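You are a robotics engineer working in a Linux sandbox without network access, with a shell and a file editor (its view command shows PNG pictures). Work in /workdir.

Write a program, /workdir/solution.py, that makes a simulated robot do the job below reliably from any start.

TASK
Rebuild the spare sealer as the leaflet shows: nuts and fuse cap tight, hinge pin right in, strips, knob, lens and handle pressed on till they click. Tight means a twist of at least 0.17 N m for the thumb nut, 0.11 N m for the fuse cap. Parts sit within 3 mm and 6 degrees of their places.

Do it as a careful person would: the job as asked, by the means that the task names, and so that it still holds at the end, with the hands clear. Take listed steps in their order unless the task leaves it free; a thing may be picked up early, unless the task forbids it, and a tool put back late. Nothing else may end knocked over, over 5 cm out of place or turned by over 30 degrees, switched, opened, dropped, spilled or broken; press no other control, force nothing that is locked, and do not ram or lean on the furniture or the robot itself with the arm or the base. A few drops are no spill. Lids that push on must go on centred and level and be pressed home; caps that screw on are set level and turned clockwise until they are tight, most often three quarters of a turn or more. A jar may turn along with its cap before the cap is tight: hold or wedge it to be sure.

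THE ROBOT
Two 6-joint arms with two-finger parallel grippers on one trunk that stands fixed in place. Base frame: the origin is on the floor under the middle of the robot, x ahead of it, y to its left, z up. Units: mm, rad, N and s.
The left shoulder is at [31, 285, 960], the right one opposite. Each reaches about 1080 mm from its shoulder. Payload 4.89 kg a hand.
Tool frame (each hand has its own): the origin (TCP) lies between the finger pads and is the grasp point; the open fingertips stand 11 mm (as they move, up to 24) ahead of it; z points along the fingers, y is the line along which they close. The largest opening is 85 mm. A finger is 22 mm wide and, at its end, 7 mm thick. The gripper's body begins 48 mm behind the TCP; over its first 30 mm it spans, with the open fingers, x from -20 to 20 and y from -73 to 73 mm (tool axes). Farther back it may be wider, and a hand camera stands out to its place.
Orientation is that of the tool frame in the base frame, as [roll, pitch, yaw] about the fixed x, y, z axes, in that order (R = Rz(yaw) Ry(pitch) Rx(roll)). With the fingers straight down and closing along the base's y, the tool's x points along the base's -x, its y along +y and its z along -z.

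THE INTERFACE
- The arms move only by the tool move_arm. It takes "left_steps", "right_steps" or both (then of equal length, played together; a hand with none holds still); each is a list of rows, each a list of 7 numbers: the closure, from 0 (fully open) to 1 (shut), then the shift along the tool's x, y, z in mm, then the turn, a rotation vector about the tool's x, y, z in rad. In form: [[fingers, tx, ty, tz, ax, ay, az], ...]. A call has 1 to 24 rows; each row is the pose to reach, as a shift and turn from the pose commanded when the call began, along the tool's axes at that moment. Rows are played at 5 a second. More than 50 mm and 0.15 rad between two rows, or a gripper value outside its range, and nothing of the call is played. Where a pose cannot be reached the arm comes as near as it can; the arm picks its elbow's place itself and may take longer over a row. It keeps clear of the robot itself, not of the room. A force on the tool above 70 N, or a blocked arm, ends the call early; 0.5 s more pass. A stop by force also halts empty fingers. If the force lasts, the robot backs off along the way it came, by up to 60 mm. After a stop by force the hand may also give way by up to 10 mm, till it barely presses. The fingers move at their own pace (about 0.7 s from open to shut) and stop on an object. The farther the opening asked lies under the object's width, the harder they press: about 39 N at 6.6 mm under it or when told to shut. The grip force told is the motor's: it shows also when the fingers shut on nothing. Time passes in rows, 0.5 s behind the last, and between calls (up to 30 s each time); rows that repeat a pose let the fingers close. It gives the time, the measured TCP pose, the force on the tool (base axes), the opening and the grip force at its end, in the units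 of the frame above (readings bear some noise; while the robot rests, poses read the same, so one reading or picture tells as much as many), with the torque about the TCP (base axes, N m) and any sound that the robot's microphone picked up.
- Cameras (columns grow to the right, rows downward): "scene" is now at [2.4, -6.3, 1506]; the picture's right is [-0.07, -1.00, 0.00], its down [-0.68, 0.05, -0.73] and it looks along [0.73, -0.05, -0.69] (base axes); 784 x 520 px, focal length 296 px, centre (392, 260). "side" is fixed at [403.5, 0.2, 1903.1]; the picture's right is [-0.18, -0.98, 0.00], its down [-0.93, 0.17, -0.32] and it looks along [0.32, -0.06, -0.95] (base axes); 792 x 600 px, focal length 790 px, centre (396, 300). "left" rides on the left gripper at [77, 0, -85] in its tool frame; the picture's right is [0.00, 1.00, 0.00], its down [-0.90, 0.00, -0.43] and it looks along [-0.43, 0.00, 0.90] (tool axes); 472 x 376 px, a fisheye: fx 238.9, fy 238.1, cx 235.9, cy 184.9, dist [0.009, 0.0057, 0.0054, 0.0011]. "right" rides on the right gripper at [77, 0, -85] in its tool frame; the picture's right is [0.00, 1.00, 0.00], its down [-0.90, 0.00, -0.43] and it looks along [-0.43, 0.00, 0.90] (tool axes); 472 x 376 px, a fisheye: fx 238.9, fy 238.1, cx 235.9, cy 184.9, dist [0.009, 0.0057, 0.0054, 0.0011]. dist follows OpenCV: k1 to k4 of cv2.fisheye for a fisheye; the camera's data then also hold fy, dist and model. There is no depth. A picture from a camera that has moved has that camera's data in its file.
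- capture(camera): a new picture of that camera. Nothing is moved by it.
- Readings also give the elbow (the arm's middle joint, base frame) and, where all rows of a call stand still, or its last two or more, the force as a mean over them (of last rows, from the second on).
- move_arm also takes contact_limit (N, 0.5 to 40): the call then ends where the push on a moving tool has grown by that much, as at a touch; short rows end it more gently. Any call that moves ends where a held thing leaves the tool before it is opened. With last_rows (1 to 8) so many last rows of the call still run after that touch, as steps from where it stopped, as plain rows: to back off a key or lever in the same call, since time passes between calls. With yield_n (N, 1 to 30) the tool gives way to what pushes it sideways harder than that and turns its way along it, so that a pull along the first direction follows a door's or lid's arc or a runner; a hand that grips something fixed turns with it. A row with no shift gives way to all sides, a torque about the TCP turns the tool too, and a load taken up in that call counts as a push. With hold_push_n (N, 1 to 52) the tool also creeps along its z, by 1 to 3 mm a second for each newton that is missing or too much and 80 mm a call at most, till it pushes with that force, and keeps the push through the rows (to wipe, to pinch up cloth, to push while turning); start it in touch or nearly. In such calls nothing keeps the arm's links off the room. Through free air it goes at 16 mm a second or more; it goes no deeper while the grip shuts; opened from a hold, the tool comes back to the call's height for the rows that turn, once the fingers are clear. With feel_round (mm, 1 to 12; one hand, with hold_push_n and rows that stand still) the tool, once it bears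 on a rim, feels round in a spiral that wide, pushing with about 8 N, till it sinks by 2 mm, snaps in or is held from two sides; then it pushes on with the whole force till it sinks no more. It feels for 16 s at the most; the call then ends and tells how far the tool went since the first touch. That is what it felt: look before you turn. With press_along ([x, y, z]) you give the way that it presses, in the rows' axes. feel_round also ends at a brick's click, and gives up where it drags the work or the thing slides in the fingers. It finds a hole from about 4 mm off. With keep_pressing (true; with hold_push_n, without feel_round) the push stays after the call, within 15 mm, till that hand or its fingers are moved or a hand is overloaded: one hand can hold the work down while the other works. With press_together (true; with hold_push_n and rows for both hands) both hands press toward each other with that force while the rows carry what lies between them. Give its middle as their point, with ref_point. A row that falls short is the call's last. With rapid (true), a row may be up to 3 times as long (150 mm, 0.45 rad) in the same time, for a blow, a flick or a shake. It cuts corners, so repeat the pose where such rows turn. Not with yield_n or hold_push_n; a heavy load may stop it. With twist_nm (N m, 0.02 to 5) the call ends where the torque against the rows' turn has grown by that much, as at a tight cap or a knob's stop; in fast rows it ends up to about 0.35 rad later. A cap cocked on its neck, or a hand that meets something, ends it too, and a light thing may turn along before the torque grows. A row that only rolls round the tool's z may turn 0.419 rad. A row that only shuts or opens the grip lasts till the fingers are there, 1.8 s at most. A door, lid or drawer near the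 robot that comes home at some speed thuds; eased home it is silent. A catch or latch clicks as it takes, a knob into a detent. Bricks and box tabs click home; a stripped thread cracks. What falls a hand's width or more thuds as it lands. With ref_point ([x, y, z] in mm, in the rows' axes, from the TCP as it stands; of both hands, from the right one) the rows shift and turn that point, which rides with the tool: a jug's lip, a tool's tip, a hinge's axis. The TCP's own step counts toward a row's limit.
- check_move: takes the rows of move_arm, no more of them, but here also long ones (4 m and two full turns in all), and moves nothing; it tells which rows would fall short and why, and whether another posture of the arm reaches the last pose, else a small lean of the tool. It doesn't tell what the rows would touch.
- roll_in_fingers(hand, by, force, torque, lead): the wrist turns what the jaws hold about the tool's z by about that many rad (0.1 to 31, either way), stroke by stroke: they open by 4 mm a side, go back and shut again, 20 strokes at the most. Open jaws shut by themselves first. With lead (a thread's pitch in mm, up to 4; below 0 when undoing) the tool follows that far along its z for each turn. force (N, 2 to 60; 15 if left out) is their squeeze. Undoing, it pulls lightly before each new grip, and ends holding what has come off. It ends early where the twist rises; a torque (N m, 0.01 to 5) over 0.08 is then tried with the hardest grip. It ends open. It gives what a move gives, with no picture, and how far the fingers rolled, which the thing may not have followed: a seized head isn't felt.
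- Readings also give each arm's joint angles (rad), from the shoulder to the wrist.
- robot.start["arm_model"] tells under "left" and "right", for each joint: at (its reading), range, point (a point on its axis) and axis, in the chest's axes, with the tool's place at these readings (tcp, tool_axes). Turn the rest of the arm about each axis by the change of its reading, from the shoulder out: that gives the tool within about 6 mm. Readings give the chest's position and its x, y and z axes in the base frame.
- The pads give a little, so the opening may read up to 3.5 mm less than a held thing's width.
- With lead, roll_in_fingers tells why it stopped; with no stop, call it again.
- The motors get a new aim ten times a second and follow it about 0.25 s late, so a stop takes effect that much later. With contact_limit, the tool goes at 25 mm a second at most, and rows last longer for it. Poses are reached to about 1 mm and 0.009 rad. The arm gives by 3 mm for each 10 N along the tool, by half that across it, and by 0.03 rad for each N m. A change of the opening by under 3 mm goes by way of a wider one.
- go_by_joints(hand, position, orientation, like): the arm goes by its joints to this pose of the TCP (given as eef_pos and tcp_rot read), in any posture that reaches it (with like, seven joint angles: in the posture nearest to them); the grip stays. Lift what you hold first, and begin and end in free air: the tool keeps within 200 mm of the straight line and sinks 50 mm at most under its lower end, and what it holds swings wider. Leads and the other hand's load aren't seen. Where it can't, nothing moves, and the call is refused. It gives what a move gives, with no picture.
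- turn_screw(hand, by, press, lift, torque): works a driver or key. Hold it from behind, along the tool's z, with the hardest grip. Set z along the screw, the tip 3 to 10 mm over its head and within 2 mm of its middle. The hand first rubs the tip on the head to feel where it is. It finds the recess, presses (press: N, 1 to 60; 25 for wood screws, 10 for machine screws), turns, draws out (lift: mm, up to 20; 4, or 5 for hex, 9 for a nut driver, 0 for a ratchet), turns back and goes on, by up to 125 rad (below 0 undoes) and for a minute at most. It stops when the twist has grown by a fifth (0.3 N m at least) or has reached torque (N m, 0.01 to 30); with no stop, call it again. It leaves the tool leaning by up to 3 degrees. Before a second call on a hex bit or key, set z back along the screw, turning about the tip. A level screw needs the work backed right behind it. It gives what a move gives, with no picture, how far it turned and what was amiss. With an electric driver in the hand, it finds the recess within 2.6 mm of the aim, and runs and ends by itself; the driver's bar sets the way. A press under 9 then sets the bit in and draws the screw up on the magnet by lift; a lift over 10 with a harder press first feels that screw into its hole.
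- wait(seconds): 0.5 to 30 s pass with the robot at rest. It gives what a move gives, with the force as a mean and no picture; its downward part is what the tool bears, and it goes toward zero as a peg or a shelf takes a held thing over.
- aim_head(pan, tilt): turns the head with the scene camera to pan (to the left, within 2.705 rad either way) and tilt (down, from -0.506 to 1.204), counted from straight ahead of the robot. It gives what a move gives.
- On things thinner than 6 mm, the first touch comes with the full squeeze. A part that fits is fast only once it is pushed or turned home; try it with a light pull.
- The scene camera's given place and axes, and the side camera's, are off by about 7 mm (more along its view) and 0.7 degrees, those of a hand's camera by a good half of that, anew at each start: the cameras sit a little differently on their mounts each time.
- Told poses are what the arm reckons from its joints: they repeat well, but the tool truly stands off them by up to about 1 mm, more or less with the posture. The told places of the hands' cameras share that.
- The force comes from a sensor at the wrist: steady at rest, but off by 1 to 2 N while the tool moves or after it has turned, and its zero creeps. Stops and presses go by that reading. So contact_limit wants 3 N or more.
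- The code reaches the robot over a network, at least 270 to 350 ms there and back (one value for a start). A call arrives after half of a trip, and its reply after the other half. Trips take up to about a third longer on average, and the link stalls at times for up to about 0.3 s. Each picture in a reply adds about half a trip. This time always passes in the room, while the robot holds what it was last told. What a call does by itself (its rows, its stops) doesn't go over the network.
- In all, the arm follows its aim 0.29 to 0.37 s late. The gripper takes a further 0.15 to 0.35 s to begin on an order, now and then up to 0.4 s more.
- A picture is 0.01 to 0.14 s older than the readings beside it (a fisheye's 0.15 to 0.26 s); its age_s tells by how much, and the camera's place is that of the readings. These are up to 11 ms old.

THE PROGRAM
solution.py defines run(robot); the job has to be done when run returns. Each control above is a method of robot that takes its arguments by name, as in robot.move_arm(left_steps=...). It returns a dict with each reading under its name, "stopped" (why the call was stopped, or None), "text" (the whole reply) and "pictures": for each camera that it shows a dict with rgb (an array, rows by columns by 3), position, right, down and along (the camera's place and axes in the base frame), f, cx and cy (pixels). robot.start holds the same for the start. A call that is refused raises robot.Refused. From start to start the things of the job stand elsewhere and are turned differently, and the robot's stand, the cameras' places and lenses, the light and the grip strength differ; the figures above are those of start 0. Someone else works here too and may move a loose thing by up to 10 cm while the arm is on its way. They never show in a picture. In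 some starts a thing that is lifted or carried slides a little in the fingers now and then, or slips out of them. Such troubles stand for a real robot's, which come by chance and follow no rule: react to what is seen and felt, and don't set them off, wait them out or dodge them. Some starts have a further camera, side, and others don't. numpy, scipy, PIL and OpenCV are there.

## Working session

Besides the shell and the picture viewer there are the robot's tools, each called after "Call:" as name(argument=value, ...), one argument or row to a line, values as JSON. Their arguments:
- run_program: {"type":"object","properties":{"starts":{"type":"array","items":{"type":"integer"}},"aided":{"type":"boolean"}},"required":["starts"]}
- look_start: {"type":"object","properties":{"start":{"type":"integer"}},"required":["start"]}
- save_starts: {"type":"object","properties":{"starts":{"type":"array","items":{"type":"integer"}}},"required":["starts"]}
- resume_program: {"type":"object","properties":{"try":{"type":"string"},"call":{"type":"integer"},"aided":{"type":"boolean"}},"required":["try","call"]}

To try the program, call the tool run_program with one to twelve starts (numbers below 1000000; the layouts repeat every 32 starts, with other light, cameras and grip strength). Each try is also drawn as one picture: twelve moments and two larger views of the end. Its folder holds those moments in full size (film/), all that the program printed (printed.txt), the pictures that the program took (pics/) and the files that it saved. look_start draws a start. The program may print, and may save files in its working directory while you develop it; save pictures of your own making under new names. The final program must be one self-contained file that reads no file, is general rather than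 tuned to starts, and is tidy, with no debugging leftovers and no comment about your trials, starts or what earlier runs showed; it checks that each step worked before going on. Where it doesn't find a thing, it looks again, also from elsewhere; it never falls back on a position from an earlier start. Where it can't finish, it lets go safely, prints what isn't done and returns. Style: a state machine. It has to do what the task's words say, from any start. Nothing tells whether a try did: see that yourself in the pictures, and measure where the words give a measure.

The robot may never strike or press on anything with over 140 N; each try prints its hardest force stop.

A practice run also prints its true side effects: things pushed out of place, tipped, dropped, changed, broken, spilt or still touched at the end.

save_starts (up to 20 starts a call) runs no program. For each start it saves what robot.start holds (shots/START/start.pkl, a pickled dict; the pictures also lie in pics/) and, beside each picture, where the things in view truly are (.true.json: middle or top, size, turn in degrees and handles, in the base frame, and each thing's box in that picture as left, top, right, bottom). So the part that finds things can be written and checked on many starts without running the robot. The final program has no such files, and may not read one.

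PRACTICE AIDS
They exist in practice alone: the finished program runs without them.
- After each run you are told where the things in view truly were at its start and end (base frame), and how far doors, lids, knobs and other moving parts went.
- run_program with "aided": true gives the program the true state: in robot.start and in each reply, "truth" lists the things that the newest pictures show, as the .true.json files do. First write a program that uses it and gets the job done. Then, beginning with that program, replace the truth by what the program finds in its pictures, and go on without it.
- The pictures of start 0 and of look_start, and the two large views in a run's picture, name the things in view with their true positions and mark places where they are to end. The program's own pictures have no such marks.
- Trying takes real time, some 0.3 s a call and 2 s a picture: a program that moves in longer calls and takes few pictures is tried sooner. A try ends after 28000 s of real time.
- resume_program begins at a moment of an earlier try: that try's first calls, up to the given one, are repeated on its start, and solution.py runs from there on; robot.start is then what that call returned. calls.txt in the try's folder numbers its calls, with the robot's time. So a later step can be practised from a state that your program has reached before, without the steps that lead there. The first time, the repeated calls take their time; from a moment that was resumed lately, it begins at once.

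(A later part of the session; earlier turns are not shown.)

Call:
run_program(
  starts=[7,12,5],
  aided=true,
)

```text
start 7: the program ran to its end; ended at 1207 s after 534 calls; force stops 0; side effects: spare arm on the floor; picture: runs/011_start7/film.png
truly, at the start (base frame, mm): ceramic bush middle [778.0, -210.0, 747.0], turned -156.0 degrees; ceramic bush middle [900.0, -145.0, 747.0], turned -56.0 degrees; insulating bar middle [749.0, 64.0, 758.0], turned 100.0 degrees; heating element middle [702.0, 190.0, 761.0], turned -90.0 degrees; glass cloth cover middle [842.0, 459.0, 749.0], turned -7.0 degrees; timer module middle [624.0, 488.0, 757.0], turned -52.0 degrees; cartridge fuse middle [600.0, -72.0, 759.0], turned -50.0 degrees; rubber buffer middle [631.0, -255.0, 761.0], turned 114.0 degrees; spare sealer arm middle [650.0, 188.0, 776.0], turned -90.0 degrees; hinge pin middle [664.0, -217.0, 746.0], turned -104.0 degrees; thumb nut middle [811.0, -60.0, 746.0], turned -16.0 degrees; thumb nut middle [778.0, -161.0, 746.0], turned -86.0 degrees; clamp strip middle [834.0, 555.0, 753.0], turned -21.0 degrees; clamp strip middle [928.0, 626.0, 753.0], turned 170.0 degrees; timer knob middle [838.0, -326.0, 749.0], turned 43.0 degrees; fuse cap middle [934.0, -228.0, 754.0], turned 147.0 degrees
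truly, at the end (base frame, mm): ceramic bush middle [893.0, 84.0, 797.0], turned 166.0 degrees; ceramic bush middle [893.0, 325.0, 797.0], turned 56.0 degrees; insulating bar middle [893.0, 204.0, 797.0], turned 90.0 degrees; heating element middle [735.0, 192.0, 761.0], turned -90.0 degrees; glass cloth cover middle [894.0, 205.0, 799.0], turned -90.0 degrees; timer module middle [826.0, 289.0, 807.0], turned -90.0 degrees; cartridge fuse middle [826.0, 190.0, 809.0], turned -21.0 degrees; rubber buffer middle [892.0, 366.0, 811.0], turned -146.0 degrees; spare sealer arm middle [447.0, 146.0, 15.0], turned -31.0 degrees; hinge pin middle [690.0, -173.0, 746.0], turned -100.0 degrees; thumb nut middle [893.0, 325.0, 816.0], turned 25.0 degrees; thumb nut middle [893.0, 85.0, 816.0], turned -73.0 degrees; clamp strip middle [834.0, 555.0, 753.0], turned -21.0 degrees; clamp strip middle [914.0, 205.0, 805.0], turned 90.0 degrees; timer knob middle [829.0, 289.0, 825.0], turned 123.0 degrees; fuse cap middle [825.0, 190.0, 818.0], turned 168.0 degrees

start 12: the program ran to its end; ended at 1277 s after 568 calls; force stops 0; side effects: none; picture: runs/011_start12/film.png
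truly, at the start (base frame, mm): ceramic bush middle [859.0, -376.0, 747.0], turned 51.0 degrees; ceramic bush middle [900.0, -260.0, 747.0], turned 55.0 degrees; insulating bar middle [826.0, 202.0, 747.0], turned -175.0 degrees; heating element middle [722.0, -14.0, 761.0], turned -90.0 degrees; glass cloth cover middle [816.0, 244.0, 749.0], turned 7.0 degrees; timer module middle [654.0, 254.0, 757.0], turned -9.0 degrees; cartridge fuse middle [734.0, -237.0, 759.0], turned -55.0 degrees; rubber buffer middle [627.0, -306.0, 761.0], turned -5.0 degrees; spare sealer arm middle [650.0, -12.0, 776.0], turned -90.0 degrees; hinge pin middle [699.0, -434.0, 746.0], turned -178.0 degrees; thumb nut middle [833.0, -262.0, 746.0], turned 32.0 degrees; thumb nut middle [943.0, -377.0, 746.0], turned 69.0 degrees; clamp strip middle [912.0, 331.0, 753.0], turned 3.0 degrees; clamp strip middle [918.0, 412.0, 753.0], turned 13.0 degrees; timer knob middle [789.0, -350.0, 749.0], turned -81.0 degrees; fuse cap middle [725.0, -332.0, 754.0], turned 139.0 degrees
truly, at the end (base frame, mm): ceramic bush middle [893.0, -116.0, 797.0], turned 152.0 degrees; ceramic bush middle [894.0, 124.0, 797.0], turned 106.0 degrees; insulating bar middle [893.0, 5.0, 797.0], turned 90.0 degrees; heating element middle [893.0, 5.0, 807.0], turned -90.0 degrees; glass cloth cover middle [893.0, 4.0, 799.0], turned 91.0 degrees; timer module middle [825.0, 89.0, 807.0], turned -90.0 degrees; cartridge fuse middle [825.0, -11.0, 809.0], turned -37.0 degrees; rubber buffer middle [893.0, 168.0, 812.0], turned -31.0 degrees; spare sealer arm middle [698.0, -11.0, 770.0], turned -90.0 degrees; hinge pin middle [888.0, -170.0, 829.0], turned -90.0 degrees; thumb nut middle [893.0, -115.0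, 816.0], turned 37.0 degrees; thumb nut middle [893.0, 125.0, 816.0], turned 87.0 degrees; clamp strip middle [953.0, 7.0, 753.0], turned -80.0 degrees; clamp strip middle [918.0, 412.0, 753.0], turned 13.0 degrees; timer knob middle [828.0, 89.0, 825.0], turned -11.0 degrees; fuse cap middle [825.0, -10.0, 818.0], turned 104.0 degrees

start 5: the program ran to its end; ended at 1258 s after 569 calls; force stops 0; side effects: spare arm on the floor; picture: runs/011_start5/film.png
truly, at the start (base frame, mm): ceramic bush middle [649.0, -578.0, 747.0], turned -149.0 degrees; ceramic bush middle [962.0, -262.0, 747.0], turned 172.0 degrees; insulating bar middle [746.0, -114.0, 762.0], turned -90.0 degrees; heating element middle [703.0, -190.0, 761.0], turned -94.0 degrees; glass cloth cover middle [985.0, 75.0, 749.0], turned 166.0 degrees; timer module middle [721.0, 50.0, 757.0], turned -82.0 degrees; cartridge fuse middle [738.0, -523.0, 759.0], turned 9.0 degrees; rubber buffer middle [784.0, -231.0, 761.0], turned -39.0 degrees; spare sealer arm middle [650.0, -211.0, 776.0], turned -90.0 degrees; hinge pin middle [679.0, -540.0, 757.0], turned -90.0 degrees; thumb nut middle [783.0, -444.0, 746.0], turned -94.0 degrees; thumb nut middle [871.0, -506.0, 746.0], turned 67.0 degrees; clamp strip middle [706.0, 110.0, 753.0], turned -4.0 degrees; clamp strip middle [879.0, 247.0, 753.0], turned 10.0 degrees; timer knob middle [768.0, -577.0, 749.0], turned -57.0 degrees; fuse cap middle [853.0, -442.0, 754.0], turned -137.0 degrees
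truly, at the end (base frame, mm): ceramic bush middle [893.0, -75.0, 797.0], turned 22.0 degrees; ceramic bush middle [893.0, -316.0, 797.0], turned 82.0 degrees; insulating bar middle [893.0, -196.0, 797.0], turned -90.0 degrees; heating element middle [893.0, -195.0, 807.0], turned -90.0 degrees; glass cloth cover middle [894.0, -196.0, 799.0], turned -90.0 degrees; timer module middle [826.0, -109.0, 807.0], turned -90.0 degrees; cartridge fuse middle [824.0, -210.0, 809.0], turned 41.0 degrees; rubber buffer middle [893.0, -33.0, 811.0], turned -158.0 degrees; spare sealer arm middle [349.0, -476.0, 15.0], turned -103.0 degrees; hinge pin middle [889.0, -370.0, 829.0], turned -90.0 degrees; thumb nut middle [893.0, -315.0, 816.0], turned -147.0 degrees; thumb nut middle [893.0, -75.0, 816.0], turned 81.0 degrees; clamp strip middle [757.0, 22.0, 747.0], turned 22.0 degrees; clamp strip middle [828.0, 17.0, 746.0], turned 44.0 degrees; timer knob middle [828.0, -109.0, 825.0], turned -25.0 degrees; fuse cap middle [825.0, -210.0, 818.0], turned 154.0 degrees
```

```bash
cd /workdir; for s in 7 12 5; do echo "-- $s"; grep -E "^(CHECK|TEXT|[a-z][a-z ]+:)" runs/011_start$s/log.txt | cut -c1-210; done; sed -n '/== screw 4/,/== check 4/p' runs/011_start12/log.txt | cut -c1-170
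```

```text
-- 7
CHECK insulating bar [ 0.63 -0.05 -0.48  0.    0.11 -0.29] 0.7430606797710386 1.0
CHECK ceramic bush [-0.12 -0.81  0.   -0.13  0.14 -0.  ] 0.7456001999870981 0.7777777777777778
CHECK ceramic bush [ 0.35 -0.51  0.26 -0.06 -0.09  0.  ] 0.9085626804377989 0.8888888888888888
heating element: the left hand was held up: stopped in row 9 (left hand): the held thing left the tool; the commanded pose is now the measured one
thumb nut: it does not get tight
thumb nut: it does not get tight
CHECK glass cloth cover [-0.21  0.17 -0.89  0.28  0.04 -0.01] 0.8762963855957783 0.9361702127659575
clamp strip: it did not go in
clamp strip: the left hand was held up: the arm fell short
CHECK rubber buffer [ 0.94 -0.75 -1.38  0.51 -0.02 -0.  ] 0.8966857345616143 0.7076923076923077
CHECK cartridge fuse [-0.27  0.5   0.1  -0.09 -0.09 -0.  ] 0.8594728861166647 0.5686274509803921
CHECK timer module [-0.69 -0.59  0.07  0.12 -0.11 -0.29] 0.7291991119054126 0.8978102189781022
CHECK lens [-0.41  0.12  0.05  0.04 -0.08  0.  ] 0.9647377665207638 1.0
CHECK fuse cap [ 0.39  0.16 -1.62  0.06  0.12 -0.  ] 0.45178434613164514 1.0
CHECK timer knob [ 1.71 -0.06 -1.07 -0.03  0.35  0.  ] 0.6382346014678891 1.0
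spare sealer arm: the left hand was held up: the arm fell short
TEXT , 0.0], [0.0, 1.0, 0.0], [0.0, 0.0, 1.0]] | head pan, tilt: [0.188, 0.792] | heard: thud
hinge pin: the right hand was held up: stopped in row 9 (right hand): the held thing left the tool; the commanded pose is now the measured one
CHECK handle [0. 0. 0. 0. 0. 0.] 0.0 0.0
-- 12
CHECK insulating bar [-0.31 -0.24 -0.13  0.06 -0.04  0.08] 0.7407820723898078 0.6626506024096386
CHECK ceramic bush [0.41 0.2  0.13 0.19 0.09 0.  ] 0.9420359759749696 0.8095238095238095
CHECK ceramic bush [ 0.27  0.38  0.26  0.01  0.1  -0.  ] 0.8306862410476203 0.8870967741935484
CHECK heating element [ 0.13 -0.48  0.13  0.12  0.06 -0.03] 0.8698466413000858 0.7296137339055794
thumb nut: it does not get tight
CHECK thumb nut [-0.05  0.3  -0.13 -0.03 -0.1   0.  ] 0.7359094375019924 1.0
CHECK glass cloth cover [ 0.25 -0.2  -0.83  0.06  0.17  0.29] 0.9049568776815868 0.9101123595505618
clamp strip: the left hand was held up: stopped in row 6 (left hand): the held thing left the tool; the commanded pose is now the measured one
clamp strip: the left hand was held up: the arm fell short
CHECK rubber buffer [-0.59 -0.23 -0.94  0.1  -0.01 -0.  ] 0.9230877979918644 0.7076923076923077
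CHECK cartridge fuse [-0.56 -0.78 -0.31 -0.04 -0.28  0.  ] 0.8570985986691215 0.5294117647058824
CHECK timer module [-0.39 -0.3   0.08  0.06  0.11 -0.22] 0.7755672358928081 0.8978102189781022
lens: it could not be pressed home
CHECK fuse cap [ 0.1   0.57 -1.59 -0.02 -0.09  0.  ] 0.8403122817563283 1.0
CHECK timer knob [ 1.5  -0.67 -1.02  0.03  0.48 -0.  ] 0.7655817271865621 1.0
spare sealer arm: the right hand was held up: the arm fell short
CHECK hinge pin [-0.24  0.95 -0.12 -0.34  0.16 -0.  ] 0.026881133630248136 0.7051282051282052
CHECK handle [0. 0. 0. 0. 0. 0.] 0.0 0.0
-- 5
CHECK insulating bar [ 0.31 -0.47 -0.52 -0.05 -0.02  0.37] 0.8093097986934111 1.0
CHECK ceramic bush [-0.08 -0.45  0.23  0.19  0.07  0.  ] 0.8539011706958621 0.890625
CHECK ceramic bush [-0.12  0.06  0.18 -0.   -0.08 -0.  ] 0.8724425668945144 0.8888888888888888
CHECK heating element [-0.17  0.11 -0.    0.08 -0.01 -0.08] 0.920716869887902 0.7370689655172413
thumb nut: it does not get tight
thumb nut: it does not get tight
CHECK glass cloth cover [ 0.17  0.52 -0.62  0.17  0.06  0.09] 0.8967398128052498 0.8790697674418605
clamp strip: the right hand was held up: stopped in row 11 (right hand): the held thing left the tool; the commanded pose is now the measured one
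clamp strip: the right hand was held up: stopped in row 11 (right hand): the held thing left the tool; the commanded pose is now the measured one
CHECK rubber buffer [-1.37  0.07 -0.75 -0.39  0.   -0.  ] 0.9390436912837782 0.7230769230769231
CHECK cartridge fuse [-1.07 -0.37 -0.56  0.06 -0.22  0.  ] 0.8214947769518535 0.5294117647058824
CHECK timer module [ 0.08 -0.82 -0.24  0.09  0.13 -0.06] 0.7571342473116766 0.8978102189781022
lens: it could not be pressed home
CHECK fuse cap [ 0.74  0.01 -1.77  0.06 -0.04  0.  ] 0.5756609880208825 1.0
CHECK timer knob [ 1.5   0.54 -1.66 -0.07  0.91  0.  ] 0.7945543483018763 1.0
spare sealer arm: the right hand was held up: the arm fell short
TEXT 0], [0.0001, 1.0, 0.0], [0.0, 0.0, 1.0]] | head pan, tilt: [-0.169, 0.761] | heard: thud, thud
CHECK hinge pin [-0.26  0.3  -0.09 -0.02  0.16 -0.  ] 0.027255967511407218 0.7051282051282052
handle: the right hand was held up: stopped in row 8 (right hand): the held thing left the tool; the commanded pose is now the measured one
== screw 4 thumb nut t330.3 call155 cpu30
   #156 t336 r24  > [-525.3 -712.9  377.5] F 3.1 6.6 -5.8 M -0.91 0.41 0.02 g 29.2 0.2   
   #157 t338 r3  > [-543.2 -740.8  386.7] F 3.7 6.4 -6.5 M -0.89 0.51 0.04 g 29.2 0.1   
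   #158 t344 l24  > [ 30.2 135.2 131.5] F -0.6 8.9 6.8 M -1.21 -0.09 0.2 g 50.0 0.0   
   #159 capture left [[-29.6, -251.7, 6.0], [29.9, 135.3, 82.0]]
      aim miss [ 0.16 -0.09  1.25] [-0.42  0.08  0.01]
SEAT [ 0.05 -0.11  0.09] -0.03
   #160 t346 l1  > [ 30.4 135.3 130.6] F -0.2 9.2 6.7 M -1.25 -0.03 0.21 g 32.0 0.0   
   #161 t349 l8 conta6 > [ 30.1 135.7  96. ] F -0.3 -0.1 0.2 M 0.03 -0.05 0.01 g 32.0 0.0   
   #162 t351 l1  > [ 29.8 135.2  95.9] F -0.4 -0.8 0.4 M 0.03 -0.02 0.0 g 24.8 13.4   
   #163 t356 l20 twist0.255 > [ 30.  135.3  94.8] F 1.2 -14.1 -8.0 M 1.36 0.09 -0.21 g 24.8 12.9   
   #164 t358 l1  > [ 30.1 135.7  94.7] F 0.8 -10.6 -8.3 M 1.44 0.11 -0.24 g 32.0 0.2   
   #165 t361 l14  > [ 30.5 135.5  96. ] F 0.0 0.0 -0.3 M 0.0 -0.03 -0.02 g 32.0 0.0   
   #166 t363 l1  > [ 30.2 135.   96.2] F 0.5 -2.6 0.2 M -0.06 0.02 0.0 g 24.8 13.1   
   #167 t368 l20 twist0.255 > [ 30.4 135.2  95.1] F 0.9 -11.9 -8.3 M 1.58 0.08 -0.21 g 24.8 13.0   
   #168 t369 l1  > [ 30.4 135.2  95.1] F 0.5 -11.4 -8.2 M 1.55 0.06 -0.23 g 32.0 0.1   
   #169 t373 l14  > [ 30.5 136.   95.7] F 0.2 -0.5 -0.2 M 0.06 0.02 0.0 g 32.0 0.2   
   #170 t375 l1  > [ 30.2 135.1  95.4] F 0.6 -3.1 -0.6 M -0.01 0.07 0.0 g 24.8 12.7   
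   #171 t380 l20 twist0.255 > [ 30.  135.2  94.6] F 1.4 -13.2 -7.6 M 1.51 0.11 -0.21 g 24.8 13.1   
   #172 t381 l1  > [ 30.  135.2  94.6] F 0.8 -11.2 -7.7 M 1.58 0.09 -0.23 g 32.0 0.0   
   #173 t385 l14  > [ 30.5 135.5  95.4] F -0.1 0.0 -0.1 M 0.0 -0.02 0.0 g 32.0 0.2   
   #174 t387 l1  > [ 30.2 134.9  95.5] F -0.1 -2.7 0.2 M -0.03 -0.04 0.01 g 24.5 9.1   
   #175 t392 l20 twist0.255 > [ 30.1 135.1  94.6] F 0.9 -11.2 -8.2 M 1.47 0.11 -0.2 g 24.5 9.4   
   #176 t393 l1  > [ 30.1 135.9  94.5] F 1.1 -11.1 -8.2 M 1.51 0.13 -0.23 g 31.6 0.0   
   #177 t397 l14  > [ 30.4 135.9  95.8] F 0.2 0.2 -0.6 M -0.03 0.02 -0.01 g 31.6 0.0   
   #178 t398 l1  > [ 30.  135.5  95.8] F -1.0 -2.4 -0.2 M -0.04 0.06 0.0 g 23.5 5.6   
   #179 t404 l20 twist0.255 > [ 30.2 135.4  95.1] F 0.9 -12.5 -7.5 M 1.46 0.13 -0.2 g 23.5 5.6   
   #180 t405 l1  > [ 30.1 135.9  95. ] F 0.9 -10.8 -7.9 M 1.51 0.13 -0.22 g 32.0 0.1   
   #181 t409 l14  > [ 30.4 135.5  95.8] F -0.1 0.2 -0.1 M -0.02 0.0 0.0 g 32.0 0.0   
   #182 t410 l1  > [ 30.4 135.2  96.1] F -0.6 -1.7 -0.2 M -0.01 0.01 0.0 g 23.1 5.4   
   #183 t416 l20 twist0.255 > [ 30.2 135.2  95.2] F 0.9 -11.7 -8.0 M 1.59 0.1 -0.21 g 23.1 4.8   
   #184 t417 l1  > [ 30.2 135.6  95. ] F 0.9 -11.2 -7.7 M 1.56 0.11 -0.23 g 31.6 0.2   
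   #185 t421 l14  > [ 29.8 135.5  95.8] F 0.6 -0.1 0.0 M 0.02 0.08 0.0 g 31.6 0.1   
   #186 t422 l1  > [ 29.8 135.2  96.1] F -0.3 -1.2 0.1 M 0.01 0.03 0.0 g 23.5 5.7   
   #187 t428 l20 twist0.255 > [ 30.5 135.3  94.5] F 1.5 -12.5 -8.0 M 1.61 0.11 -0.15 g 24.8 12.9   
   #188 t430 l1  > [ 29.9 135.5  94.8] F 1.1 -11.6 -7.9 M 1.63 0.14 -0.23 g 32.0 0.0   
   #189 t434 l14  > [ 30.3 135.5  95.7] F 0.5 -0.2 0.2 M 0.03 0.07 0.02 g 32.0 0.1   
   #190 t435 l1  > [ 30.2 135.2  95.7] F 0.4 -3.3 0.6 M 0.09 0.04 0.03 g 24.5 12.5   
   #191 t441 l20 twist0.255 > [ 30.7 135.4  94.4] F 0.9 -11.7 -7.5 M 1.54 0.03 -0.08 g 24.8 12.4   
   #192 t443 l1  > [ 30.7 135.4  94.4] F 0.1 -10.9 -7.7 M 1.54 0.01 -0.23 g 32.0 0.1   
   #193 t447 l14  > [ 30.2 135.8  95.4] F -0.5 0.4 0.0 M -0.04 -0.06 0.01 g 32.0 0.0   
   #194 t448 l1  > [ 29.9 135.4  95.6] F -0.4 -2.7 0.3 M -0.04 -0.12 0.03 g 24.5 9.8   
   #195 t454 l20 twist0.255 > [ 30.3 135.5  94.5] F 3.4 -12.9 -8.1 M 1.58 0.06 -0.11 g 24.5 11.7   
   #196 t455 l1  > [ 30.4 135.5  94.5] F 0.9 -11.1 -8.1 M 1.55 0.13 -0.25 g 32.0 0.2   
   #197 t459 l14  > [ 30.5 136.   95.4] F -0.2 0.1 0.0 M 0.0 -0.02 0.01 g 32.0 0.1   
   #198 t460 l1  > [ 30.2 135.2  95.8] F 0.3 -2.5 0.2 M -0.07 0.05 0.02 g 24.5 9.7   
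   #199 t466 l20 twist0.255 > [ 29.9 135.2  94.5] F 3.8 -12.7 -8.0 M 1.49 0.15 -0.11 g 24.5 11.6   
   #200 t468 l1  > [ 29.8 135.9  95. ] F 0.8 -11.0 -7.8 M 1.52 0.11 -0.24 g 31.6 0.0   
   #201 t472 l14  > [ 30.5 136.   96.1] F 0.4 0.3 0.1 M -0.06 0.05 -0.01 g 31.6 0.1   
   #202 t473 l1  > [ 29.7 135.3  96. ] F 0.8 -1.0 1.1 M -0.08 0.11 0.02 g 24.1 10.2   
   #203 t479 l20 twist0.255 > [ 29.7 135.1  94.6] F 1.5 -12.8 -8.3 M 1.49 0.06 -0.09 g 24.5 10.5   
   #204 t480 l1  > [ 29.7 135.3  95.1] F 0.4 -10.7 -8.5 M 1.52 0.06 -0.23 g 31.6 0.0   
   #205 t484 l14  > [ 30.2 135.4  95.5] F -0.7 -0.1 -0.5 M 0.02 -0.1 0.01 g 31.6 0.0   
   #206 t486 l1  > [ 30.1 135.1  95.6] F -0.6 -1.0 -0.4 M -0.03 -0.01 0.01 g 24.1 6.1   
   #207 t492 l20 twist0.255 > [ 30.7 135.3  94.5] F 1.3 -11.4 -8.0 M 1.53 0.06 -0.09 g 24.5 10.5   
   #208 t494 l1  > [ 30.7 135.3  94.5] F 1.0 -11.2 -8.3 M 1.57 0.13 -0.23 g 31.6 0.1   
   #209 t497 l14  > [ 30.7 136.   95.9] F 0.3 0.1 -0.1 M -0.01 0.05 0.01 g 31.6 0.0   
thumb nut: it does not get tight
== recover 4 thumb nut t497.4 call209 cpu30
   #210 t499 l1  > [ 30.7 136.   96. ] F 0.3 0.2 -0.2 M -0.01 0.04 0.01 g 37.7 0.0   
   #211 t500 l1  > [ 30.7 135.9 114.7] F 0.2 0.0 -0.3 M 0.0 0.03 0.0 g 37.7 0.1   
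== plan 5 thumb nut t499.9 call211 cpu30
PLAN right 0.3 last True play 12 hold [ 0.    0.   27.99] pitch 0 part [ -30.19 -251.75    0.      0.      0.     -0.01]
== pick 5 thumb nut t499.9 call211 cpu31
   #212 t506 l24  > [-542.7  759.6  391.2] F 0.5 -2.4 -1.5 M 0.34 0.03 -0.04 g 37.7 0.1   
   #213 t512 r22  > [ -29.6 -251.    64.2] F 1.5 2.8 -2.1 M -0.39 0.21 0.03 g 60.5 0.0   
   #214 capture right [[-30.7, -252.4, 6.0], [29.7, 134.5, 76.0]]
      aim miss [ 0.99  1.7  -1.4 ] [ 0.09 -0.1   0.24]
      match 0.69 seen 1.00 [-0.51 -0.05  0.  ] [0. 0. 0.]
   #215 t514 r1  > [ -31.1 -253.2   65.1] F 1.8 2.4 -2.7 M -0.32 0.24 0.02 g 37.1 0.0   
   #216 t518 r10 conta5 > [ -31.2 -253.3   28.2] F 0.6 0.5 0.3 M -0.07 0.07 0.01 g 37.1 0.1   
   #217 t519 r1  > [ -31.2 -253.2   28.1] F -0.4 0.0 0.4 M 0.02 -0.05 0.01 g 24.5 35.5   
== insert 5 thumb nut t519.4 call217 cpu31
   #218 t523 r11  > [  29.3 -105.9  124.2] F -0.8 -0.7 1.2 M 0.09 -0.12 0.0 g 24.5 35.8   
   #219 capture right [[29.5, -105.5, 103.0], [29.7, 134.5, 76.0]]
      aim miss [0.27 0.29 0.3 ] [ 0.35  0.09 -0.09]
      match 0.73 seen 0.65 [-0.15 -0.08 -0.15] [ 0.01 -0.06 -0.  ]
      match 0.72 seen 0.65 [ 0.05 -0.   -0.39] [ 0.12 -0.35 -0.  ]
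      match 0.71 seen 0.67 [4.71 1.65 3.17] [ 0.25 -0.71 -0.  ]
      match 0.71 seen 0.65 [-4.38 -1.59 -3.97] [ 0.18 -0.5  -0.  ]
HELD [ 0.17 -0.02  0.15] [ 0.01 -0.06  0.  ]
SEAT [-0.17 -0.26 -0.18] -0.01
   #220 t525 r2 conta8 > [  29.4 -106.7  118.2] F -0.1 -0.5 0.3 M 0.07 0.0 0.01 g 24.5 35.6   
   #221 t526 r1 conta8 > [  29.4 -105.8  117. ] F -0.7 -0.3 -0.9 M 0.04 -0.11 0.0 g 24.5 36.3   
   #222 t527 r1 conta8 > [  29.7 -104.9  117.8] F 0.2 0.6 -0.9 M -0.08 0.03 -0.01 g 24.5 35.7   
   #223 t528 r1 conta8 > [  29.7 -105.1  117.7] F 0.1 -0.1 -0.3 M 0.02 0.01 -0.01 g 24.5 35.7   
   #224 capture right [[29.5, -104.5, 96.0], [29.7, 134.5, 76.0]]
      aim miss [0.24 0.15 0.38] [-0.14  0.02 -0.07]
      match 0.69 seen 0.65 [-0.08 -0.01 -0.07] [-0.01  0.04 -0.  ]
      match 0.69 seen 0.67 [-0.03 -0.01 -0.23] [-0.09  0.25 -0.  ]
      match 0.70 seen 0.67 [4.55 1.66 3.37] [ 0.01 -0.02 -0.  ]
      match 0.69 seen 0.67 [-4.56 -1.67 -3.87] [-0.13  0.36 -0.  ]
HELD [0.08 0.01 0.07] [-0.    0.04 -0.  ]
SEAT [-0.09 -0.17 -0.13] -0.0
   #225 t530 r1 conta8 > [  29.4 -107.   115.4] F 0.5 0.0 0.1 M -0.01 0.09 -0.01 g 24.5 35.9   
   #226 t531 r1 conta8 > [  29.7 -105.1  116.5] F -0.5 0.0 -1.4 M 0.0 -0.08 0.01 g 24.5 36.1   
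   #227 t533 r1 conta8 > [  29.6 -105.2  115. ] F -0.3 0.3 -0.4 M -0.04 -0.04 -0.01 g 24.5 36.0   
   #228 t534 r1 conta8 > [  29.7 -105.1  116.2] F -0.3 -0.2 -1.0 M 0.03 -0.04 -0.01 g 24.5 35.9   
OVER [ 0.01  0.15 18.01  0.    0.    0.  ]
   #229 t536 r11 conta4 > [  29.6 -105.9  104.1] F 0.7 -0.2 1.2 M -0.02 0.12 0.0 g 24.1 35.9 row 9: the force on the tool changed by as much  {'(right hand)': "the force 
OVER [-0.36 -0.57  5.91  0.    0.    0.  ]
OVER [-0.36 -0.57  5.91  0.    0.    0.  ]
   #230 t538 r1  > [  29.6 -105.9  104.1] F 0.8 0.0 0.8 M 0.0 0.12 0.01 g 28.9 0.1   
   #231 t539 r2  > [  30.  -105.2  137.4] F 0.6 0.3 -0.1 M -0.05 0.08 -0.01 g 29.2 0.0   
== screw 5 thumb nut t539.4 call231 cpu32
   #232 t543 r13  > [  30.2 -104.4  129.6] F -1.7 -6.8 6.1 M 0.96 -0.24 -0.04 g 50.0 0.1   
   #233 capture right [[29.5, -105.5, 82.0], [29.7, 134.5, 76.0]]
      aim miss [ 0.87  1.73 -0.26] [-0.12  0.    0.12]
SEAT [ 0.19 -0.    0.08] 0.01
   #234 t545 r1  > [  30.2 -104.4  129.7] F -1.7 -6.7 6.3 M 0.95 -0.24 -0.03 g 32.0 0.0   
   #235 t548 r7 conta6 > [  29.6 -106.3   96. ] F -0.3 0.1 0.4 M -0.01 -0.03 -0.02 g 32.0 0.1   
   #236 t549 r1  > [  29.6 -105.9   96.3] F -0.4 0.7 0.9 M -0.04 -0.05 -0.02 g 24.5 9.5   
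   #237 t555 r20 twist0.255 > [  29.7 -105.8   95.5] F 5.1 14.9 -14.1 M -2.12 0.7 0.16 g 24.5 8.8   
   #238 t557 r1  > [  29.7 -105.8   95.5] F 5.2 15.6 -14.3 M -2.18 0.71 0.13 g 31.6 0.0   
   #239 t561 r14  > [  29.7 -106.2   95.5] F 0.6 -0.2 -0.4 M 0.03 0.07 -0.01 g 31.6 0.0   
   #240 t563 r1  > [  29.7 -106.    96.6] F 0.8 -0.1 1.3 M 0.07 0.13 -0.01 g 24.8 10.4   
   #241 t569 r20 twist0.255 > [  29.6 -105.8   95.9] F 4.3 15.9 -10.8 M -2.23 0.57 0.15 g 24.8 10.2   
   #242 t571 r1  > [  29.4 -105.9   95.5] F 4.3 15.3 -13.7 M -2.15 0.6 0.13 g 32.0 0.1   
   #243 t574 r14  > [  29.4 -106.2   96.3] F -0.4 0.6 0.6 M -0.08 -0.06 0.01 g 32.0 0.1   
   #244 t576 r1  > [  29.8 -106.    96.3] F -0.5 0.5 0.5 M -0.06 -0.08 0.0 g 24.8 13.4   
   #245 t582 r20 twist0.255 > [  29.6 -106.    95.6] F 5.5 15.6 -13.8 M -2.21 0.8 0.16 g 24.8 13.9   
   #246 t584 r1  > [  29.6 -106.    95.6] F 5.6 15.7 -13.5 M -2.2 0.8 0.14 g 32.0 0.0   
   #247 t588 r14  > [  29.7 -105.9   96.2] F -0.3 -0.2 0.2 M 0.02 -0.03 0.0 g 32.0 0.0   
   #248 t589 r1  > [  29.7 -106.    96.3] F 0.0 0.1 -0.1 M -0.05 0.0 0.0 g 24.8 12.5   
   #249 t595 r20 twist0.255 > [  29.7 -105.9   95.3] F 5.3 14.8 -13.7 M -2.09 0.74 0.15 g 24.8 13.1   
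   #250 t597 r1  > [  29.7 -105.9   95.3] F 5.4 14.9 -14.0 M -2.08 0.76 0.13 g 32.0 0.1   
   #251 t601 r14  > [  29.7 -106.2   96.3] F 0.1 -0.3 0.4 M 0.05 0.0 -0.01 g 32.0 0.1   
< truncated lines 188-610 >
...1.1 M -0.16 0.01 0.0 g 34.7 0.1   
   #468 t1073 r4  > [-38.2  -0.9  99.2] F -0.8 0.2 -0.1 M -0.03 -0.11 -0.01 g 34.7 0.1   
   #469 t1075 r1  > [-38.2  -0.9  99.3] F -1.5 -0.2 2.8 M 0.01 -0.11 -0.01 g 27.2 24.6   
   #470 t1080 r20 twist0.5 > [-38.2  -0.7  99.3] F 0.3 1.2 -0.3 M -0.05 0.21 -0.26 g 27.2 24.5 row 12: the torque grew by the amount asked; the {'(right hand)': 'the torq
   #471 t1081 r1  > [-38.2  -0.7  99.3] F 0.9 0.0 -0.4 M -0.02 0.12 0.01 g 35.4 0.1   
   #472 t1083 r2  > [-38.4  -0.7 123.7] F 0.7 1.3 -1.4 M -0.18 0.09 0.0 g 35.4 0.0   
== check 13 fuse cap t1082.8 call472 cpu41
   #473 t1085 r1  > [-38.5  -0.7 123.6] F 0.6 1.0 -0.9 M -0.14 0.08 0.0 g 70.4 0.0   
   #474 capture right [[-38.4, -0.4, 78.0]]
      aim miss [-0.03  1.27  0.  ] [0.03 0.05 0.58]
SEAT [ 0.29  0.49 -0.36] -0.08
      match 0.84 seen 1.00 [ 0.1   0.56 -1.59] [-0.02 -0.09  0.  ]
CHECK fuse cap [ 0.1   0.57 -1.59 -0.02 -0.09  0.  ] 0.8403122817563283 1.0
== plan 14 timer knob t1084.6 call474 cpu41
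PLAN right 0.4 last True play 12 hold [-1.32  0.   27.03] pitch -7 part [ -74.83 -339.76    0.      0.      0.      0.04]
== pick 14 timer knob t1084.6 call474 cpu42
   #475 t1089 r11  > [ -74.9 -341.    66.4] F 2.0 5.4 -3.9 M -0.77 0.22 -0.06 g 60.5 0.0   
   #476 capture right [[-74.7, -340.4, 9.0]]
      aim miss [ 1.58 -0.36 -0.14] [ 0.02 -0.09  0.39]
      match 0.69 seen 1.00 [ 0.23 -0.15  0.  ] [0. 0. 0.]
   #477 t1092 r1  > [ -76.  -341.    66.3] F 1.7 5.5 -4.2 M -0.77 0.17 -0.05 g 35.4 0.0   
   #478 t1095 r10 conta5 > [ -76.5 -341.    27.1] F 0.0 -0.9 0.6 M 0.13 0.01 0.04 g 35.4 0.1   
   #479 t1096 r1  > [ -76.5 -341.    27.3] F 0.0 -0.8 1.2 M 0.11 0.0 0.04 g 22.8 36.1   
== insert 14 timer knob t1096.5 call479 cpu42
   #480 t1100 r15  > [-34.5  97.8 122.3] F -1.5 -6.2 4.2 M 0.79 -0.2 -0.01 g 22.8 35.1   
   #481 capture right [[-33.3, 98.6, 104.0]]
      aim miss [ 1.9   0.07 -0.31] [ 0.07  0.12 -0.1 ]
      match 0.63 seen 0.68 [-0.03 -0.13 -0.15] [-0.14  0.08  0.  ]
      match 0.77 seen 0.68 [-0.05 -0.2  -0.99] [-2.85  1.65  0.01]
      match 0.75 seen 0.68 [2.06 3.4  3.36] [-2.59  1.5   0.01]
      match 0.78 seen 0.68 [-2.16 -3.8  -5.39] [-3.46  2.    0.01]
HELD [ 0.15 -0.04  0.14] [-0.    0.16 -0.  ]
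      match 0.72 seen 0.68 [-0.13 -0.28  0.  ] [ 0.    0.   -0.25]
SEAT [ 0.23 -0.51 -0.09] -0.15
   #482 t1103 r2 conta8 > [-36.2  96.5 116.2] F -0.1 0.4 0.2 M -0.06 -0.01 0.01 g 22.8 35.3   
   #483 t1104 r1 conta8 > [-36.2  98.4 116.5] F 0.0 -0.1 -0.4 M 0.01 0.0 0.0 g 22.8 35.5   
   #484 t1105 r1 conta8 > [-35.1  98.6 116.6] F 0.2 0.2 -0.3 M -0.04 0.01 0.0 g 22.8 35.9   
   #485 t1106 r1 conta8 > [-35.   97.5 116.4] F 0.1 0.1 0.0 M -0.02 0.03 0.01 g 22.8 36.0   
   #486 capture right [[-34.3, 98.6, 98.0]]
      aim miss [ 0.17 -0.23  0.16] [-0.06  0.21  0.04]
      match 0.65 seen 0.67 [-0.05 -0.06 -0.09] [-0.18  0.1   0.  ]
      match 0.76 seen 0.68 [-0.12 -0.19 -0.77] [-3.13  1.81  0.01]
      match 0.75 seen 0.68 [1.97 3.41 3.62] [-2.88  1.67  0.01]
      match 0.76 seen 0.68 [-2.21 -3.75 -5.19] [-3.52  2.03  0.01]
HELD [0.09 0.02 0.08] [-0.   0.2  0. ]
      match 0.66 seen 0.59 [-0.06 -0.24  0.  ] [ 0.    0.   -0.11]
SEAT [ 0.15 -0.22 -0.06] -0.03
   #487 t1108 r1 conta8 > [-36.3  97.5 114.8] F -0.9 0.3 0.3 M -0.04 -0.11 0.0 g 22.8 35.7   
   #488 t1109 r1 conta8 > [-36.1  98.2 114.1] F 0.9 -0.6 -0.3 M 0.09 0.12 0.02 g 22.8 35.4   
   #489 t1110 r1 conta8 > [-35.4  98.  114.1] F -0.7 0.4 -0.3 M -0.05 -0.1 -0.02 g 22.8 36.0   
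   #490 t1112 r1 conta8 > [-35.5  98.2 114.3] F -0.3 0.0 -0.4 M 0.01 -0.05 -0.01 g 22.8 35.3   
OVER [-0.08 -0.23 10.83  0.    0.    0.  ]
   #491 t1114 r7 conta4 > [-35.4  98.4 104.4] F 0.1 0.3 -0.4 M -0.06 0.14 0.02 g 22.8 35.8 row 7: the force on the tool changed by as much  {'heard': 'snap', '(right hand
OVER [ 0.15 -0.22  0.93  0.    0.    0.  ]
   #492 t1116 r6 hold_25 > [-35.3  98.5 103.8] F -4.2 -2.1 24.2 M -0.06 0.25 -0.02 g 22.8 35.6   
OVER [ 0.28 -0.26  0.33  0.    0.    0.  ]
   #493 t1119 r1  > [-35.3  98.6 104. ] F 0.5 0.3 0.8 M -0.06 0.09 0.0 g 27.2 0.1   
   #494 t1120 r2  > [-36.1  98.4 111.1] F 0.1 0.4 0.2 M -0.06 0.01 -0.02 g 27.2 0.0   
== press 14 timer knob t1120.2 call494 cpu43
   #495 t1123 r9  > [-33.3 103.  127.9] F 2.0 5.8 -5.0 M -0.69 0.2 0.03 g 0.0 26.1   
   #496 t1125 r6 conta6 > [-33.1 103.3 118.8] F 0.0 0.0 3.3 M -0.04 0.11 0.01 g 0.0 26.4   
   #497 t1127 r6 hold_20 > [-33.  103.4 118.4] F -3.5 -2.0 19.3 M -0.03 0.12 -0.01 g 0.0 26.2   
   #498 t1130 r6 hold_35 > [-32.9 103.4 117.9] F -6.1 -3.6 35.5 M -0.06 0.3 0.01 g 0.0 26.1   
   #499 t1132 r6 hold_50 > [-32.9 103.5 117.6] F -10.1 -6.2 50.5 M -0.02 0.4 0.01 g 0.0 25.8   
   #500 t1133 r1  > [-32.9 103.5 117.8] F -7.9 -4.5 41.7 M -0.07 0.31 0.0 g 0.0 26.5   
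   #501 t1134 r1  > [-32.9 103.4 118.1] F -5.3 -2.9 27.2 M -0.01 0.13 -0.01 g 0.0 25.9   
== check 14 timer knob t1134.2 call501 cpu43
   #502 t1137 r1  > [-32.7 103.  118.6] F -0.1 0.2 0.2 M -0.03 -0.02 -0.02 g 70.0 0.0   
   #503 capture right [[-35.3, 98.6, 85.0]]
      aim miss [0.68 0.66 0.57] [-0.21  0.67  0.06]
      match 0.74 seen 0.63 [-0.74 -0.42  0.  ] [ 0.    0.   -0.02]
SEAT [-0.36 -0.12 -0.15] -0.02
      match 0.77 seen 1.00 [ 1.5  -0.67 -1.02] [ 0.03  0.48 -0.  ]
CHECK timer knob [ 1.5  -0.67 -1.02  0.03  0.48 -0.  ] 0.7655817271865621 1.0
== plan 15 spare sealer arm t1137.1 call503 cpu43
PLAN right 1.4 last True play 12 hold [ 0.42  0.   43.02] pitch 23 part [-213.02   -1.6     8.95   -0.04   -0.04  -89.96]
== pick 15 spare sealer arm t1137.1 call503 cpu44
   #504 t1142 r11  > [-213.2   -3.    69.4] F -2.3 -7.7 7.1 M 0.64 -0.3 -0.2 g 59.8 0.2   
spare sealer arm: the right hand was held up: the arm fell short
== recover 15 spare sealer arm t1141.5 call504 cpu44
   #505 t1143 r1  > [-213.3   -3.    69.4] F -2.1 -8.1 7.2 M 0.68 -0.27 -0.19 g 66.0 0.1   
   #506 t1144 r1  > [-213.8   -3.2   85.1] F -2.5 -8.0 6.3 M 0.72 -0.33 -0.23 g 66.0 0.0   
== plan 16 hinge pin t1144.1 call506 cpu44
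PLAN right 0.9 last True play 12 hold [17.79  0.   65.77] pitch 75 part [-163.58 -454.64    4.54  -67.79   65.18   72.91]
== pick 16 hinge pin t1144.1 call506 cpu44
   #507 t1148 r14  > [-167.2 -390.7   69.1] F -0.2 5.3 -3.0 M -0.81 0.0 0.01 g 60.5 0.1   
   #508 capture right [[-164.8, -424.3, 6.0]]
      aim miss [-0.44  1.16  2.02] [-0.42  0.07 -0.03]
      match 0.50 seen 1.00 [0.86 0.34 0.  ] [-0.    0.    0.76]
   #509 t1151 r1  > [-166.6 -391.6   67.6] F -0.3 4.8 -2.4 M -0.72 -0.01 0.01 g 27.5 0.0   
   #510 t1154 r10 conta5 > [-166.3 -391.5   27. ] F 0.1 -0.2 0.4 M 0.03 0.01 0.01 g 27.5 0.0   
   #511 t1155 r1  > [-166.3 -391.5   27. ] F -0.3 0.0 0.0 M -0.01 -0.04 0.02 g 15.6 36.0   
== insert 16 hinge pin t1155.2 call511 cpu44
   #512 t1160 r18  > [ -66.6 -161.1  107.7] F -1.4 -6.7 5.2 M 0.9 0.02 0.19 g 15.6 35.7   
   #513 capture right [[-31.6, -161.4, 89.0]]
      aim miss [0.08 0.14 0.01] [0.26 0.28 0.11]
      match 0.42 seen 0.67 [ 0.26 -0.37  0.34] [ 0.   -0.02 -0.07]
      match 0.45 seen 0.67 [ 0.51 -0.33 -0.33] [-0.    0.65 -0.06]
      match 0.45 seen 0.67 [ 4.24 -0.34  5.07] [-0.01 -0.02 -0.05]
      match 0.47 seen 0.67 [-3.12 -0.34 -4.36] [ 0.01  0.03 -0.07]
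HELD [-0.34 -0.37 -0.27] [ 0.02 -0.02  0.07]
SEAT [-0.35 -0.18  0.09] 0.07
   #514 t1162 r2 conta8 > [ -61.2 -161.1  107.8] F -0.8 0.8 -0.8 M -0.12 -0.12 -0.04 g 15.6 35.9   
   #515 t1163 r1 conta8 > [ -60.6 -160.5  107.3] F 0.1 -0.1 -0.7 M 0.02 0.0 0.01 g 15.6 35.4   
   #516 t1164 r1 conta8 > [ -60.6 -160.6  107.5] F -0.1 0.3 -0.3 M -0.04 -0.01 -0.01 g 15.6 35.8   
   #517 t1165 r1 conta8 > [ -60.5 -159.4  107.2] F 0.2 -0.1 -0.4 M 0.01 0.02 0.0 g 15.6 35.9   
   #518 capture right [[-25.6, -159.4, 89.0]]
      aim miss [ 0.55 -0.13 -0.5 ] [-0.26 -0.23 -0.02]
      match 0.43 seen 0.68 [ 0.14 -0.18  0.16] [ 0.   -0.   -0.04]
      match 0.46 seen 0.68 [ 0.29 -0.12 -1.44] [-0.    1.46 -0.06]
      match 0.44 seen 0.67 [ 3.9  -0.1   4.33] [-0.    0.47 -0.04]
      match 0.45 seen 0.68 [-3.29 -0.21 -4.57] [ 0.   -0.06 -0.04]
HELD [-0.17 -0.18 -0.12] [0.01 0.   0.04]
SEAT [-0.58 -0.13 -0.19] 0.04
   #519 t1167 r1 conta8 > [ -60.5 -160.3  107.2] F -0.1 0.0 -0.1 M -0.01 0.01 0.0 g 15.6 35.6   
   #520 t1168 r1 conta8 > [ -58.3 -160.6  107.2] F 0.2 -0.3 -0.4 M 0.03 0.03 0.01 g 15.6 35.9   
   #521 t1170 r1 conta8 > [ -59.4 -159.5  107.3] F 0.7 -0.6 -0.7 M 0.09 0.08 0.02 g 15.6 35.6   
   #522 t1171 r1 conta8 > [ -59.4 -159.4  107.2] F -0.4 -0.4 -0.2 M 0.06 -0.04 0.01 g 15.6 35.5   
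OVER [ 0.05  0.39 50.26  0.    0.    0.  ]
   #523 t1176 r22 conta4 > [ -16.9 -160.3  107.8] F -0.8 0.7 0.5 M -0.11 -0.08 -0.03 g 15.6 35.7   
OVER [ 0.65 -0.48  7.76  0.    0.    0.  ]
OVER [ 0.65 -0.48  7.76  0.    0.    0.  ]
   #524 t1178 r1  > [ -16.8 -160.3  107.7] F -0.3 0.7 0.5 M -0.08 -0.03 -0.05 g 19.7 0.0   
   #525 t1179 r2  > [ -16.6 -160.4  137.2] F -0.4 0.6 -0.4 M -0.08 -0.08 -0.04 g 19.7 0.0   
== press 16 hinge pin t1179.4 call525 cpu44
   #526 t1182 r5  > [ -33.5 -161.1  110.3] F 1.2 1.0 -0.4 M -0.15 0.16 0.0 g 0.0 29.0   
   #527 t1185 r10 conta6 > [ -16.5 -161.4  110.6] F -1.4 0.0 -0.7 M 0.01 -0.09 -0.01 g 0.0 26.1 row 10: the force on the tool changed by as much {'(right hand)': "the for
   #528 t1187 r6 hold_12 > [ -16.3 -161.4  110.7] F -10.5 -0.7 2.1 M -0.05 0.06 -0.02 g 0.0 26.0   
   #529 t1188 r1  > [ -19.2 -161.4  109.8] F -0.3 0.5 -0.4 M -0.07 -0.03 -0.01 g 0.0 28.9   
   #530 t1189 r1  > [ -19.2 -161.4  109.9] F -0.4 0.2 -0.3 M -0.03 -0.05 0.0 g 0.0 29.4   
== check 16 hinge pin t1189.3 call530 cpu44
   #531 t1191 r1  > [ -19.2 -161.4  109.9] F -0.2 0.3 -0.4 M -0.05 -0.03 0.0 g 70.0 0.0   
   #532 capture right [[24.4, -160.5, 89.0]]
      aim miss [ 3.68  1.17 -0.76] [-0.2   0.08  0.14]
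SEAT [-0.31 -0.32  0.03] 0.07
      match 0.03 seen 0.71 [ 0.11  0.95 -0.24] [-0.    0.16 -0.34]
CHECK hinge pin [-0.24  0.95 -0.12 -0.34  0.16 -0.  ] 0.026881133630248136 0.7051282051282052
== plan 17 handle t1191.3 call532 cpu45
PLAN left 0.4 last True play 12 hold [ 0.    0.   24.16] pitch 0 part [-176.51  359.65    0.      0.      0.     40.22]
== pick 17 handle t1191.3 call532 cpu45
   #533 t1198 r23  > [-547.4 -739.2  387.2] F 1.2 4.3 -4.2 M -0.59 0.17 0.01 g 70.0 0.0   
   #534 t1203 l17  > [-178.   359.    63.2] F 0.4 1.8 1.7 M -0.28 0.07 0.05 g 59.8 0.0   
   #535 capture left []
      aim miss [-1.69 -1.03 -2.13] [-0.19  0.5   0.28]
      match 0.76 seen 1.00 [-0.11  0.26  0.  ] [ 0.    0.   -0.06]
   #536 t1205 l1  > [-176.1  360.7   65.2] F 0.0 1.6 1.5 M -0.23 0.0 0.03 g 50.7 0.1   
   #537 t1208 l11 conta5 > [-175.9  361.1   24.4] F 0.0 -0.2 0.0 M 0.02 0.01 -0.01 g 50.7 0.0   
   #538 t1211 l1  > [-175.9  361.    24.3] F -0.1 0.1 0.1 M -0.02 0.02 0.01 g 40.1 35.1   
== insert 17 handle t1210.8 call538 cpu45
   #539 t1216 l22  > [ 28.8 146.  155. ] F 0.3 -5.9 -4.7 M 0.81 0.06 -0.1 g 40.1 35.5   
   #540 capture left []
      aim miss [-1.38 -0.44  0.68] [ 0.13 -0.24 -0.13]
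      match 0.68 seen 0.84 [-0.11  0.06 -0.07] [-0.   -0.03 -0.08]
      match 0.73 seen 0.81 [-0.12 -0.01  0.13] [ 1.46 -0.03 -0.04]
      match 0.72 seen 0.82 [-0.13 -4.9   3.45] [ 0.97 -0.02 -0.06]
      match 0.73 seen 0.81 [-0.08  4.82 -3.45] [ 1.33 -0.03 -0.04]
HELD [ 0.06 -0.11  0.07] [-0.03 -0.    0.08]
      match 0.33 seen 0.55 [-0.87 -0.73  0.  ] [-0.  -0.   0.2]
SEAT [-244.6   -10.49  -59.08] 0.24
   #541 t1223 l24 conta8 > [-61.9 142.5 131.2] F 0.1 0.3 -0.6 M -0.03 0.02 -0.02 g 40.1 34.9   
   #542 t1228 l24 conta8 > [-153.1  138.4  106.3] F 0.3 -0.1 -0.1 M -0.01 0.04 0.01 g 40.1 35.6   
   #543 t1233 l16 conta8 > [-214.2  136.5   89.9] F 0.0 0.1 -0.6 M -0.03 0.02 0.01 g 40.1 35.5   
   #544 t1234 l1 conta8 > [-214.2  135.4   89.5] F -0.2 0.2 -0.5 M -0.04 -0.03 0.01 g 40.1 35.0   
   #545 t1235 l1 conta8 > [-214.8  135.3   89.4] F 0.5 0.1 -0.9 M 0.01 0.07 0.0 g 40.1 35.2   
   #546 t1236 l1 conta8 > [-215.   136.7   89. ] F -0.2 -0.3 -0.6 M 0.06 -0.03 0.02 g 40.1 35.0   
   #547 capture left []
      aim miss [-0.01  0.34  0.81] [-0.35  0.12  0.09]
      match 0.78 seen 0.84 [ 0.01 -0.02  0.02] [ 0.23 -0.02 -0.04]
      match 0.81 seen 0.81 [-0.01 -0.02  0.21] [ 1.58 -0.01 -0.04]
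      match 0.80 seen 0.81 [ 0.04 -4.84  3.8 ] [ 1.57 -0.01 -0.04]
      match 0.81 seen 0.81 [-0.06  4.77 -3.39] [ 1.57 -0.01 -0.04]
HELD [-0.02  0.01 -0.02] [-0.02  0.23  0.04]
      match 0.41 seen 0.19 [-0.48 -0.29  0.  ] [-0.   -0.    0.24]
SEAT [-243.61  -10.83  -58.88] 0.28
   #548 t1238 l1 conta8 > [-213.1  135.7   87. ] F -0.4 0.3 -0.4 M -0.05 -0.06 -0.01 g 40.1 35.2   
   #549 t1239 l1 conta8 > [-213.   135.7   88.1] F 0.2 -0.3 -0.7 M 0.05 0.0 -0.01 g 40.1 35.0   
   #550 t1241 l1 conta8 > [-214.2  135.8   88. ] F -0.1 0.2 -0.7 M -0.03 0.01 0.0 g 40.1 35.3   
   #551 t1242 l1 conta8 > [-213.3  134.6   86.6] F 0.0 0.0 -0.2 M 0.01 0.0 0.01 g 40.1 35.2   
OVER [ 0.89  0.22 11.12  0.    0.    0.  ]
   #552 t1244 l7 conta4 > [-213.4  135.    76.6] F 0.0 0.0 -2.0 M 0.15 -0.06 0.01 g 40.1 35.2 row 7: the force on the tool changed by as much  {'heard': 'snap', ' (left h
OVER [0.48 0.12 1.12 0.   0.   0.  ]
   #553 t1246 l6 hold_25 > [-213.2  135.    76.6] F -6.6 3.0 23.7 M 0.04 0.23 -0.01 g 40.1 35.6   
OVER [0.48 0.32 1.12 0.   0.   0.  ]
   #554 t1249 l1  > [-213.   135.    76.6] F -0.5 0.0 0.2 M -0.01 -0.06 0.0 g 43.2 0.1   
   #555 t1250 l1  > [-212.9  134.9   71.3] F -0.3 -0.1 0.4 M 0.01 -0.05 0.01 g 43.2 0.1   
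== press 17 handle t1249.8 call555 cpu45
   #556 t1253 l10  > [ 30.1 146.4 152.7] F -0.5 3.1 1.9 M -0.44 -0.07 0.08 g 40.5 34.6  {'heard': 'pop'} 
   #557 t1255 l6 conta6 > [ 30.  146.4 141.5] F -0.4 0.0 -0.4 M 0.01 -0.05 0.0 g 40.5 34.8   
   #558 t1257 l6 hold_20 > [ 30.1 146.4 116.3] F -3.3 1.5 17.7 M -0.14 0.08 -0.03 g 40.5 34.3   
   #559 t1260 l6 hold_35 > [ 30.5 147.  114.5] F -4.8 3.3 33.2 M -0.26 0.16 -0.05 g 40.5 34.3   
   #560 t1262 l6 hold_50 > [ 31.1 146.7 113.8] F -7.5 2.8 50.3 M 0.05 0.3 -0.02 g 40.5 34.3   
   #561 t1263 l1  > [ 31.3 146.7 113.9] F -5.8 2.2 40.3 M 0.06 0.21 0.0 g 40.5 35.1   
   #562 t1264 l3  > [ 30.4 146.7 134.1] F -0.3 0.0 -0.7 M 0.01 -0.05 -0.02 g 40.5 34.8   
== check 17 handle t1264.4 call562 cpu46
   #563 t1266 l1  > [ 30.4 146.7 134. ] F -0.1 0.4 0.0 M -0.06 -0.01 0.0 g 70.4 0.1   
   #564 capture left []
      aim miss [ 0.24 -0.23 -0.15] [0.06 0.85 0.06]
      match 0.00 seen 0.00 [0. 0. 0.] [0. 0. 0.]
SEAT [-243.32   -9.88  -58.77] 0.04
      match 0.00 seen 0.00 [0. 0. 0.] [0. 0. 0.]
CHECK handle [0. 0. 0. 0. 0. 0.] 0.0 0.0
== finish 17 handle t1266.2 call564 cpu46
   #565 t1268 l1  > [ 30.4 146.7 134. ] F -0.3 0.2 -0.3 M -0.03 -0.03 -0.01 g 74.5 0.0   
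   #566 t1274 l24  > [-545.9  758.   387.3] F -0.1 3.4 2.4 M -0.45 -0.01 0.07 g 74.5 0.0   
   #567 t1276 l1  > [-545.7  758.   387.3] F -0.1 3.4 2.5 M -0.47 -0.03 0.07 g 74.5 0.0   
   #568 t1277 r1  > [-547.1 -739.8  387.5] F 0.1 4.4 -3.8 M -0.63 0.0 0.02 g 74.1 0.1   
Not done: ['thumb nut', 'clamp strip', 'clamp strip', 'lens', 'spare sealer arm']
```

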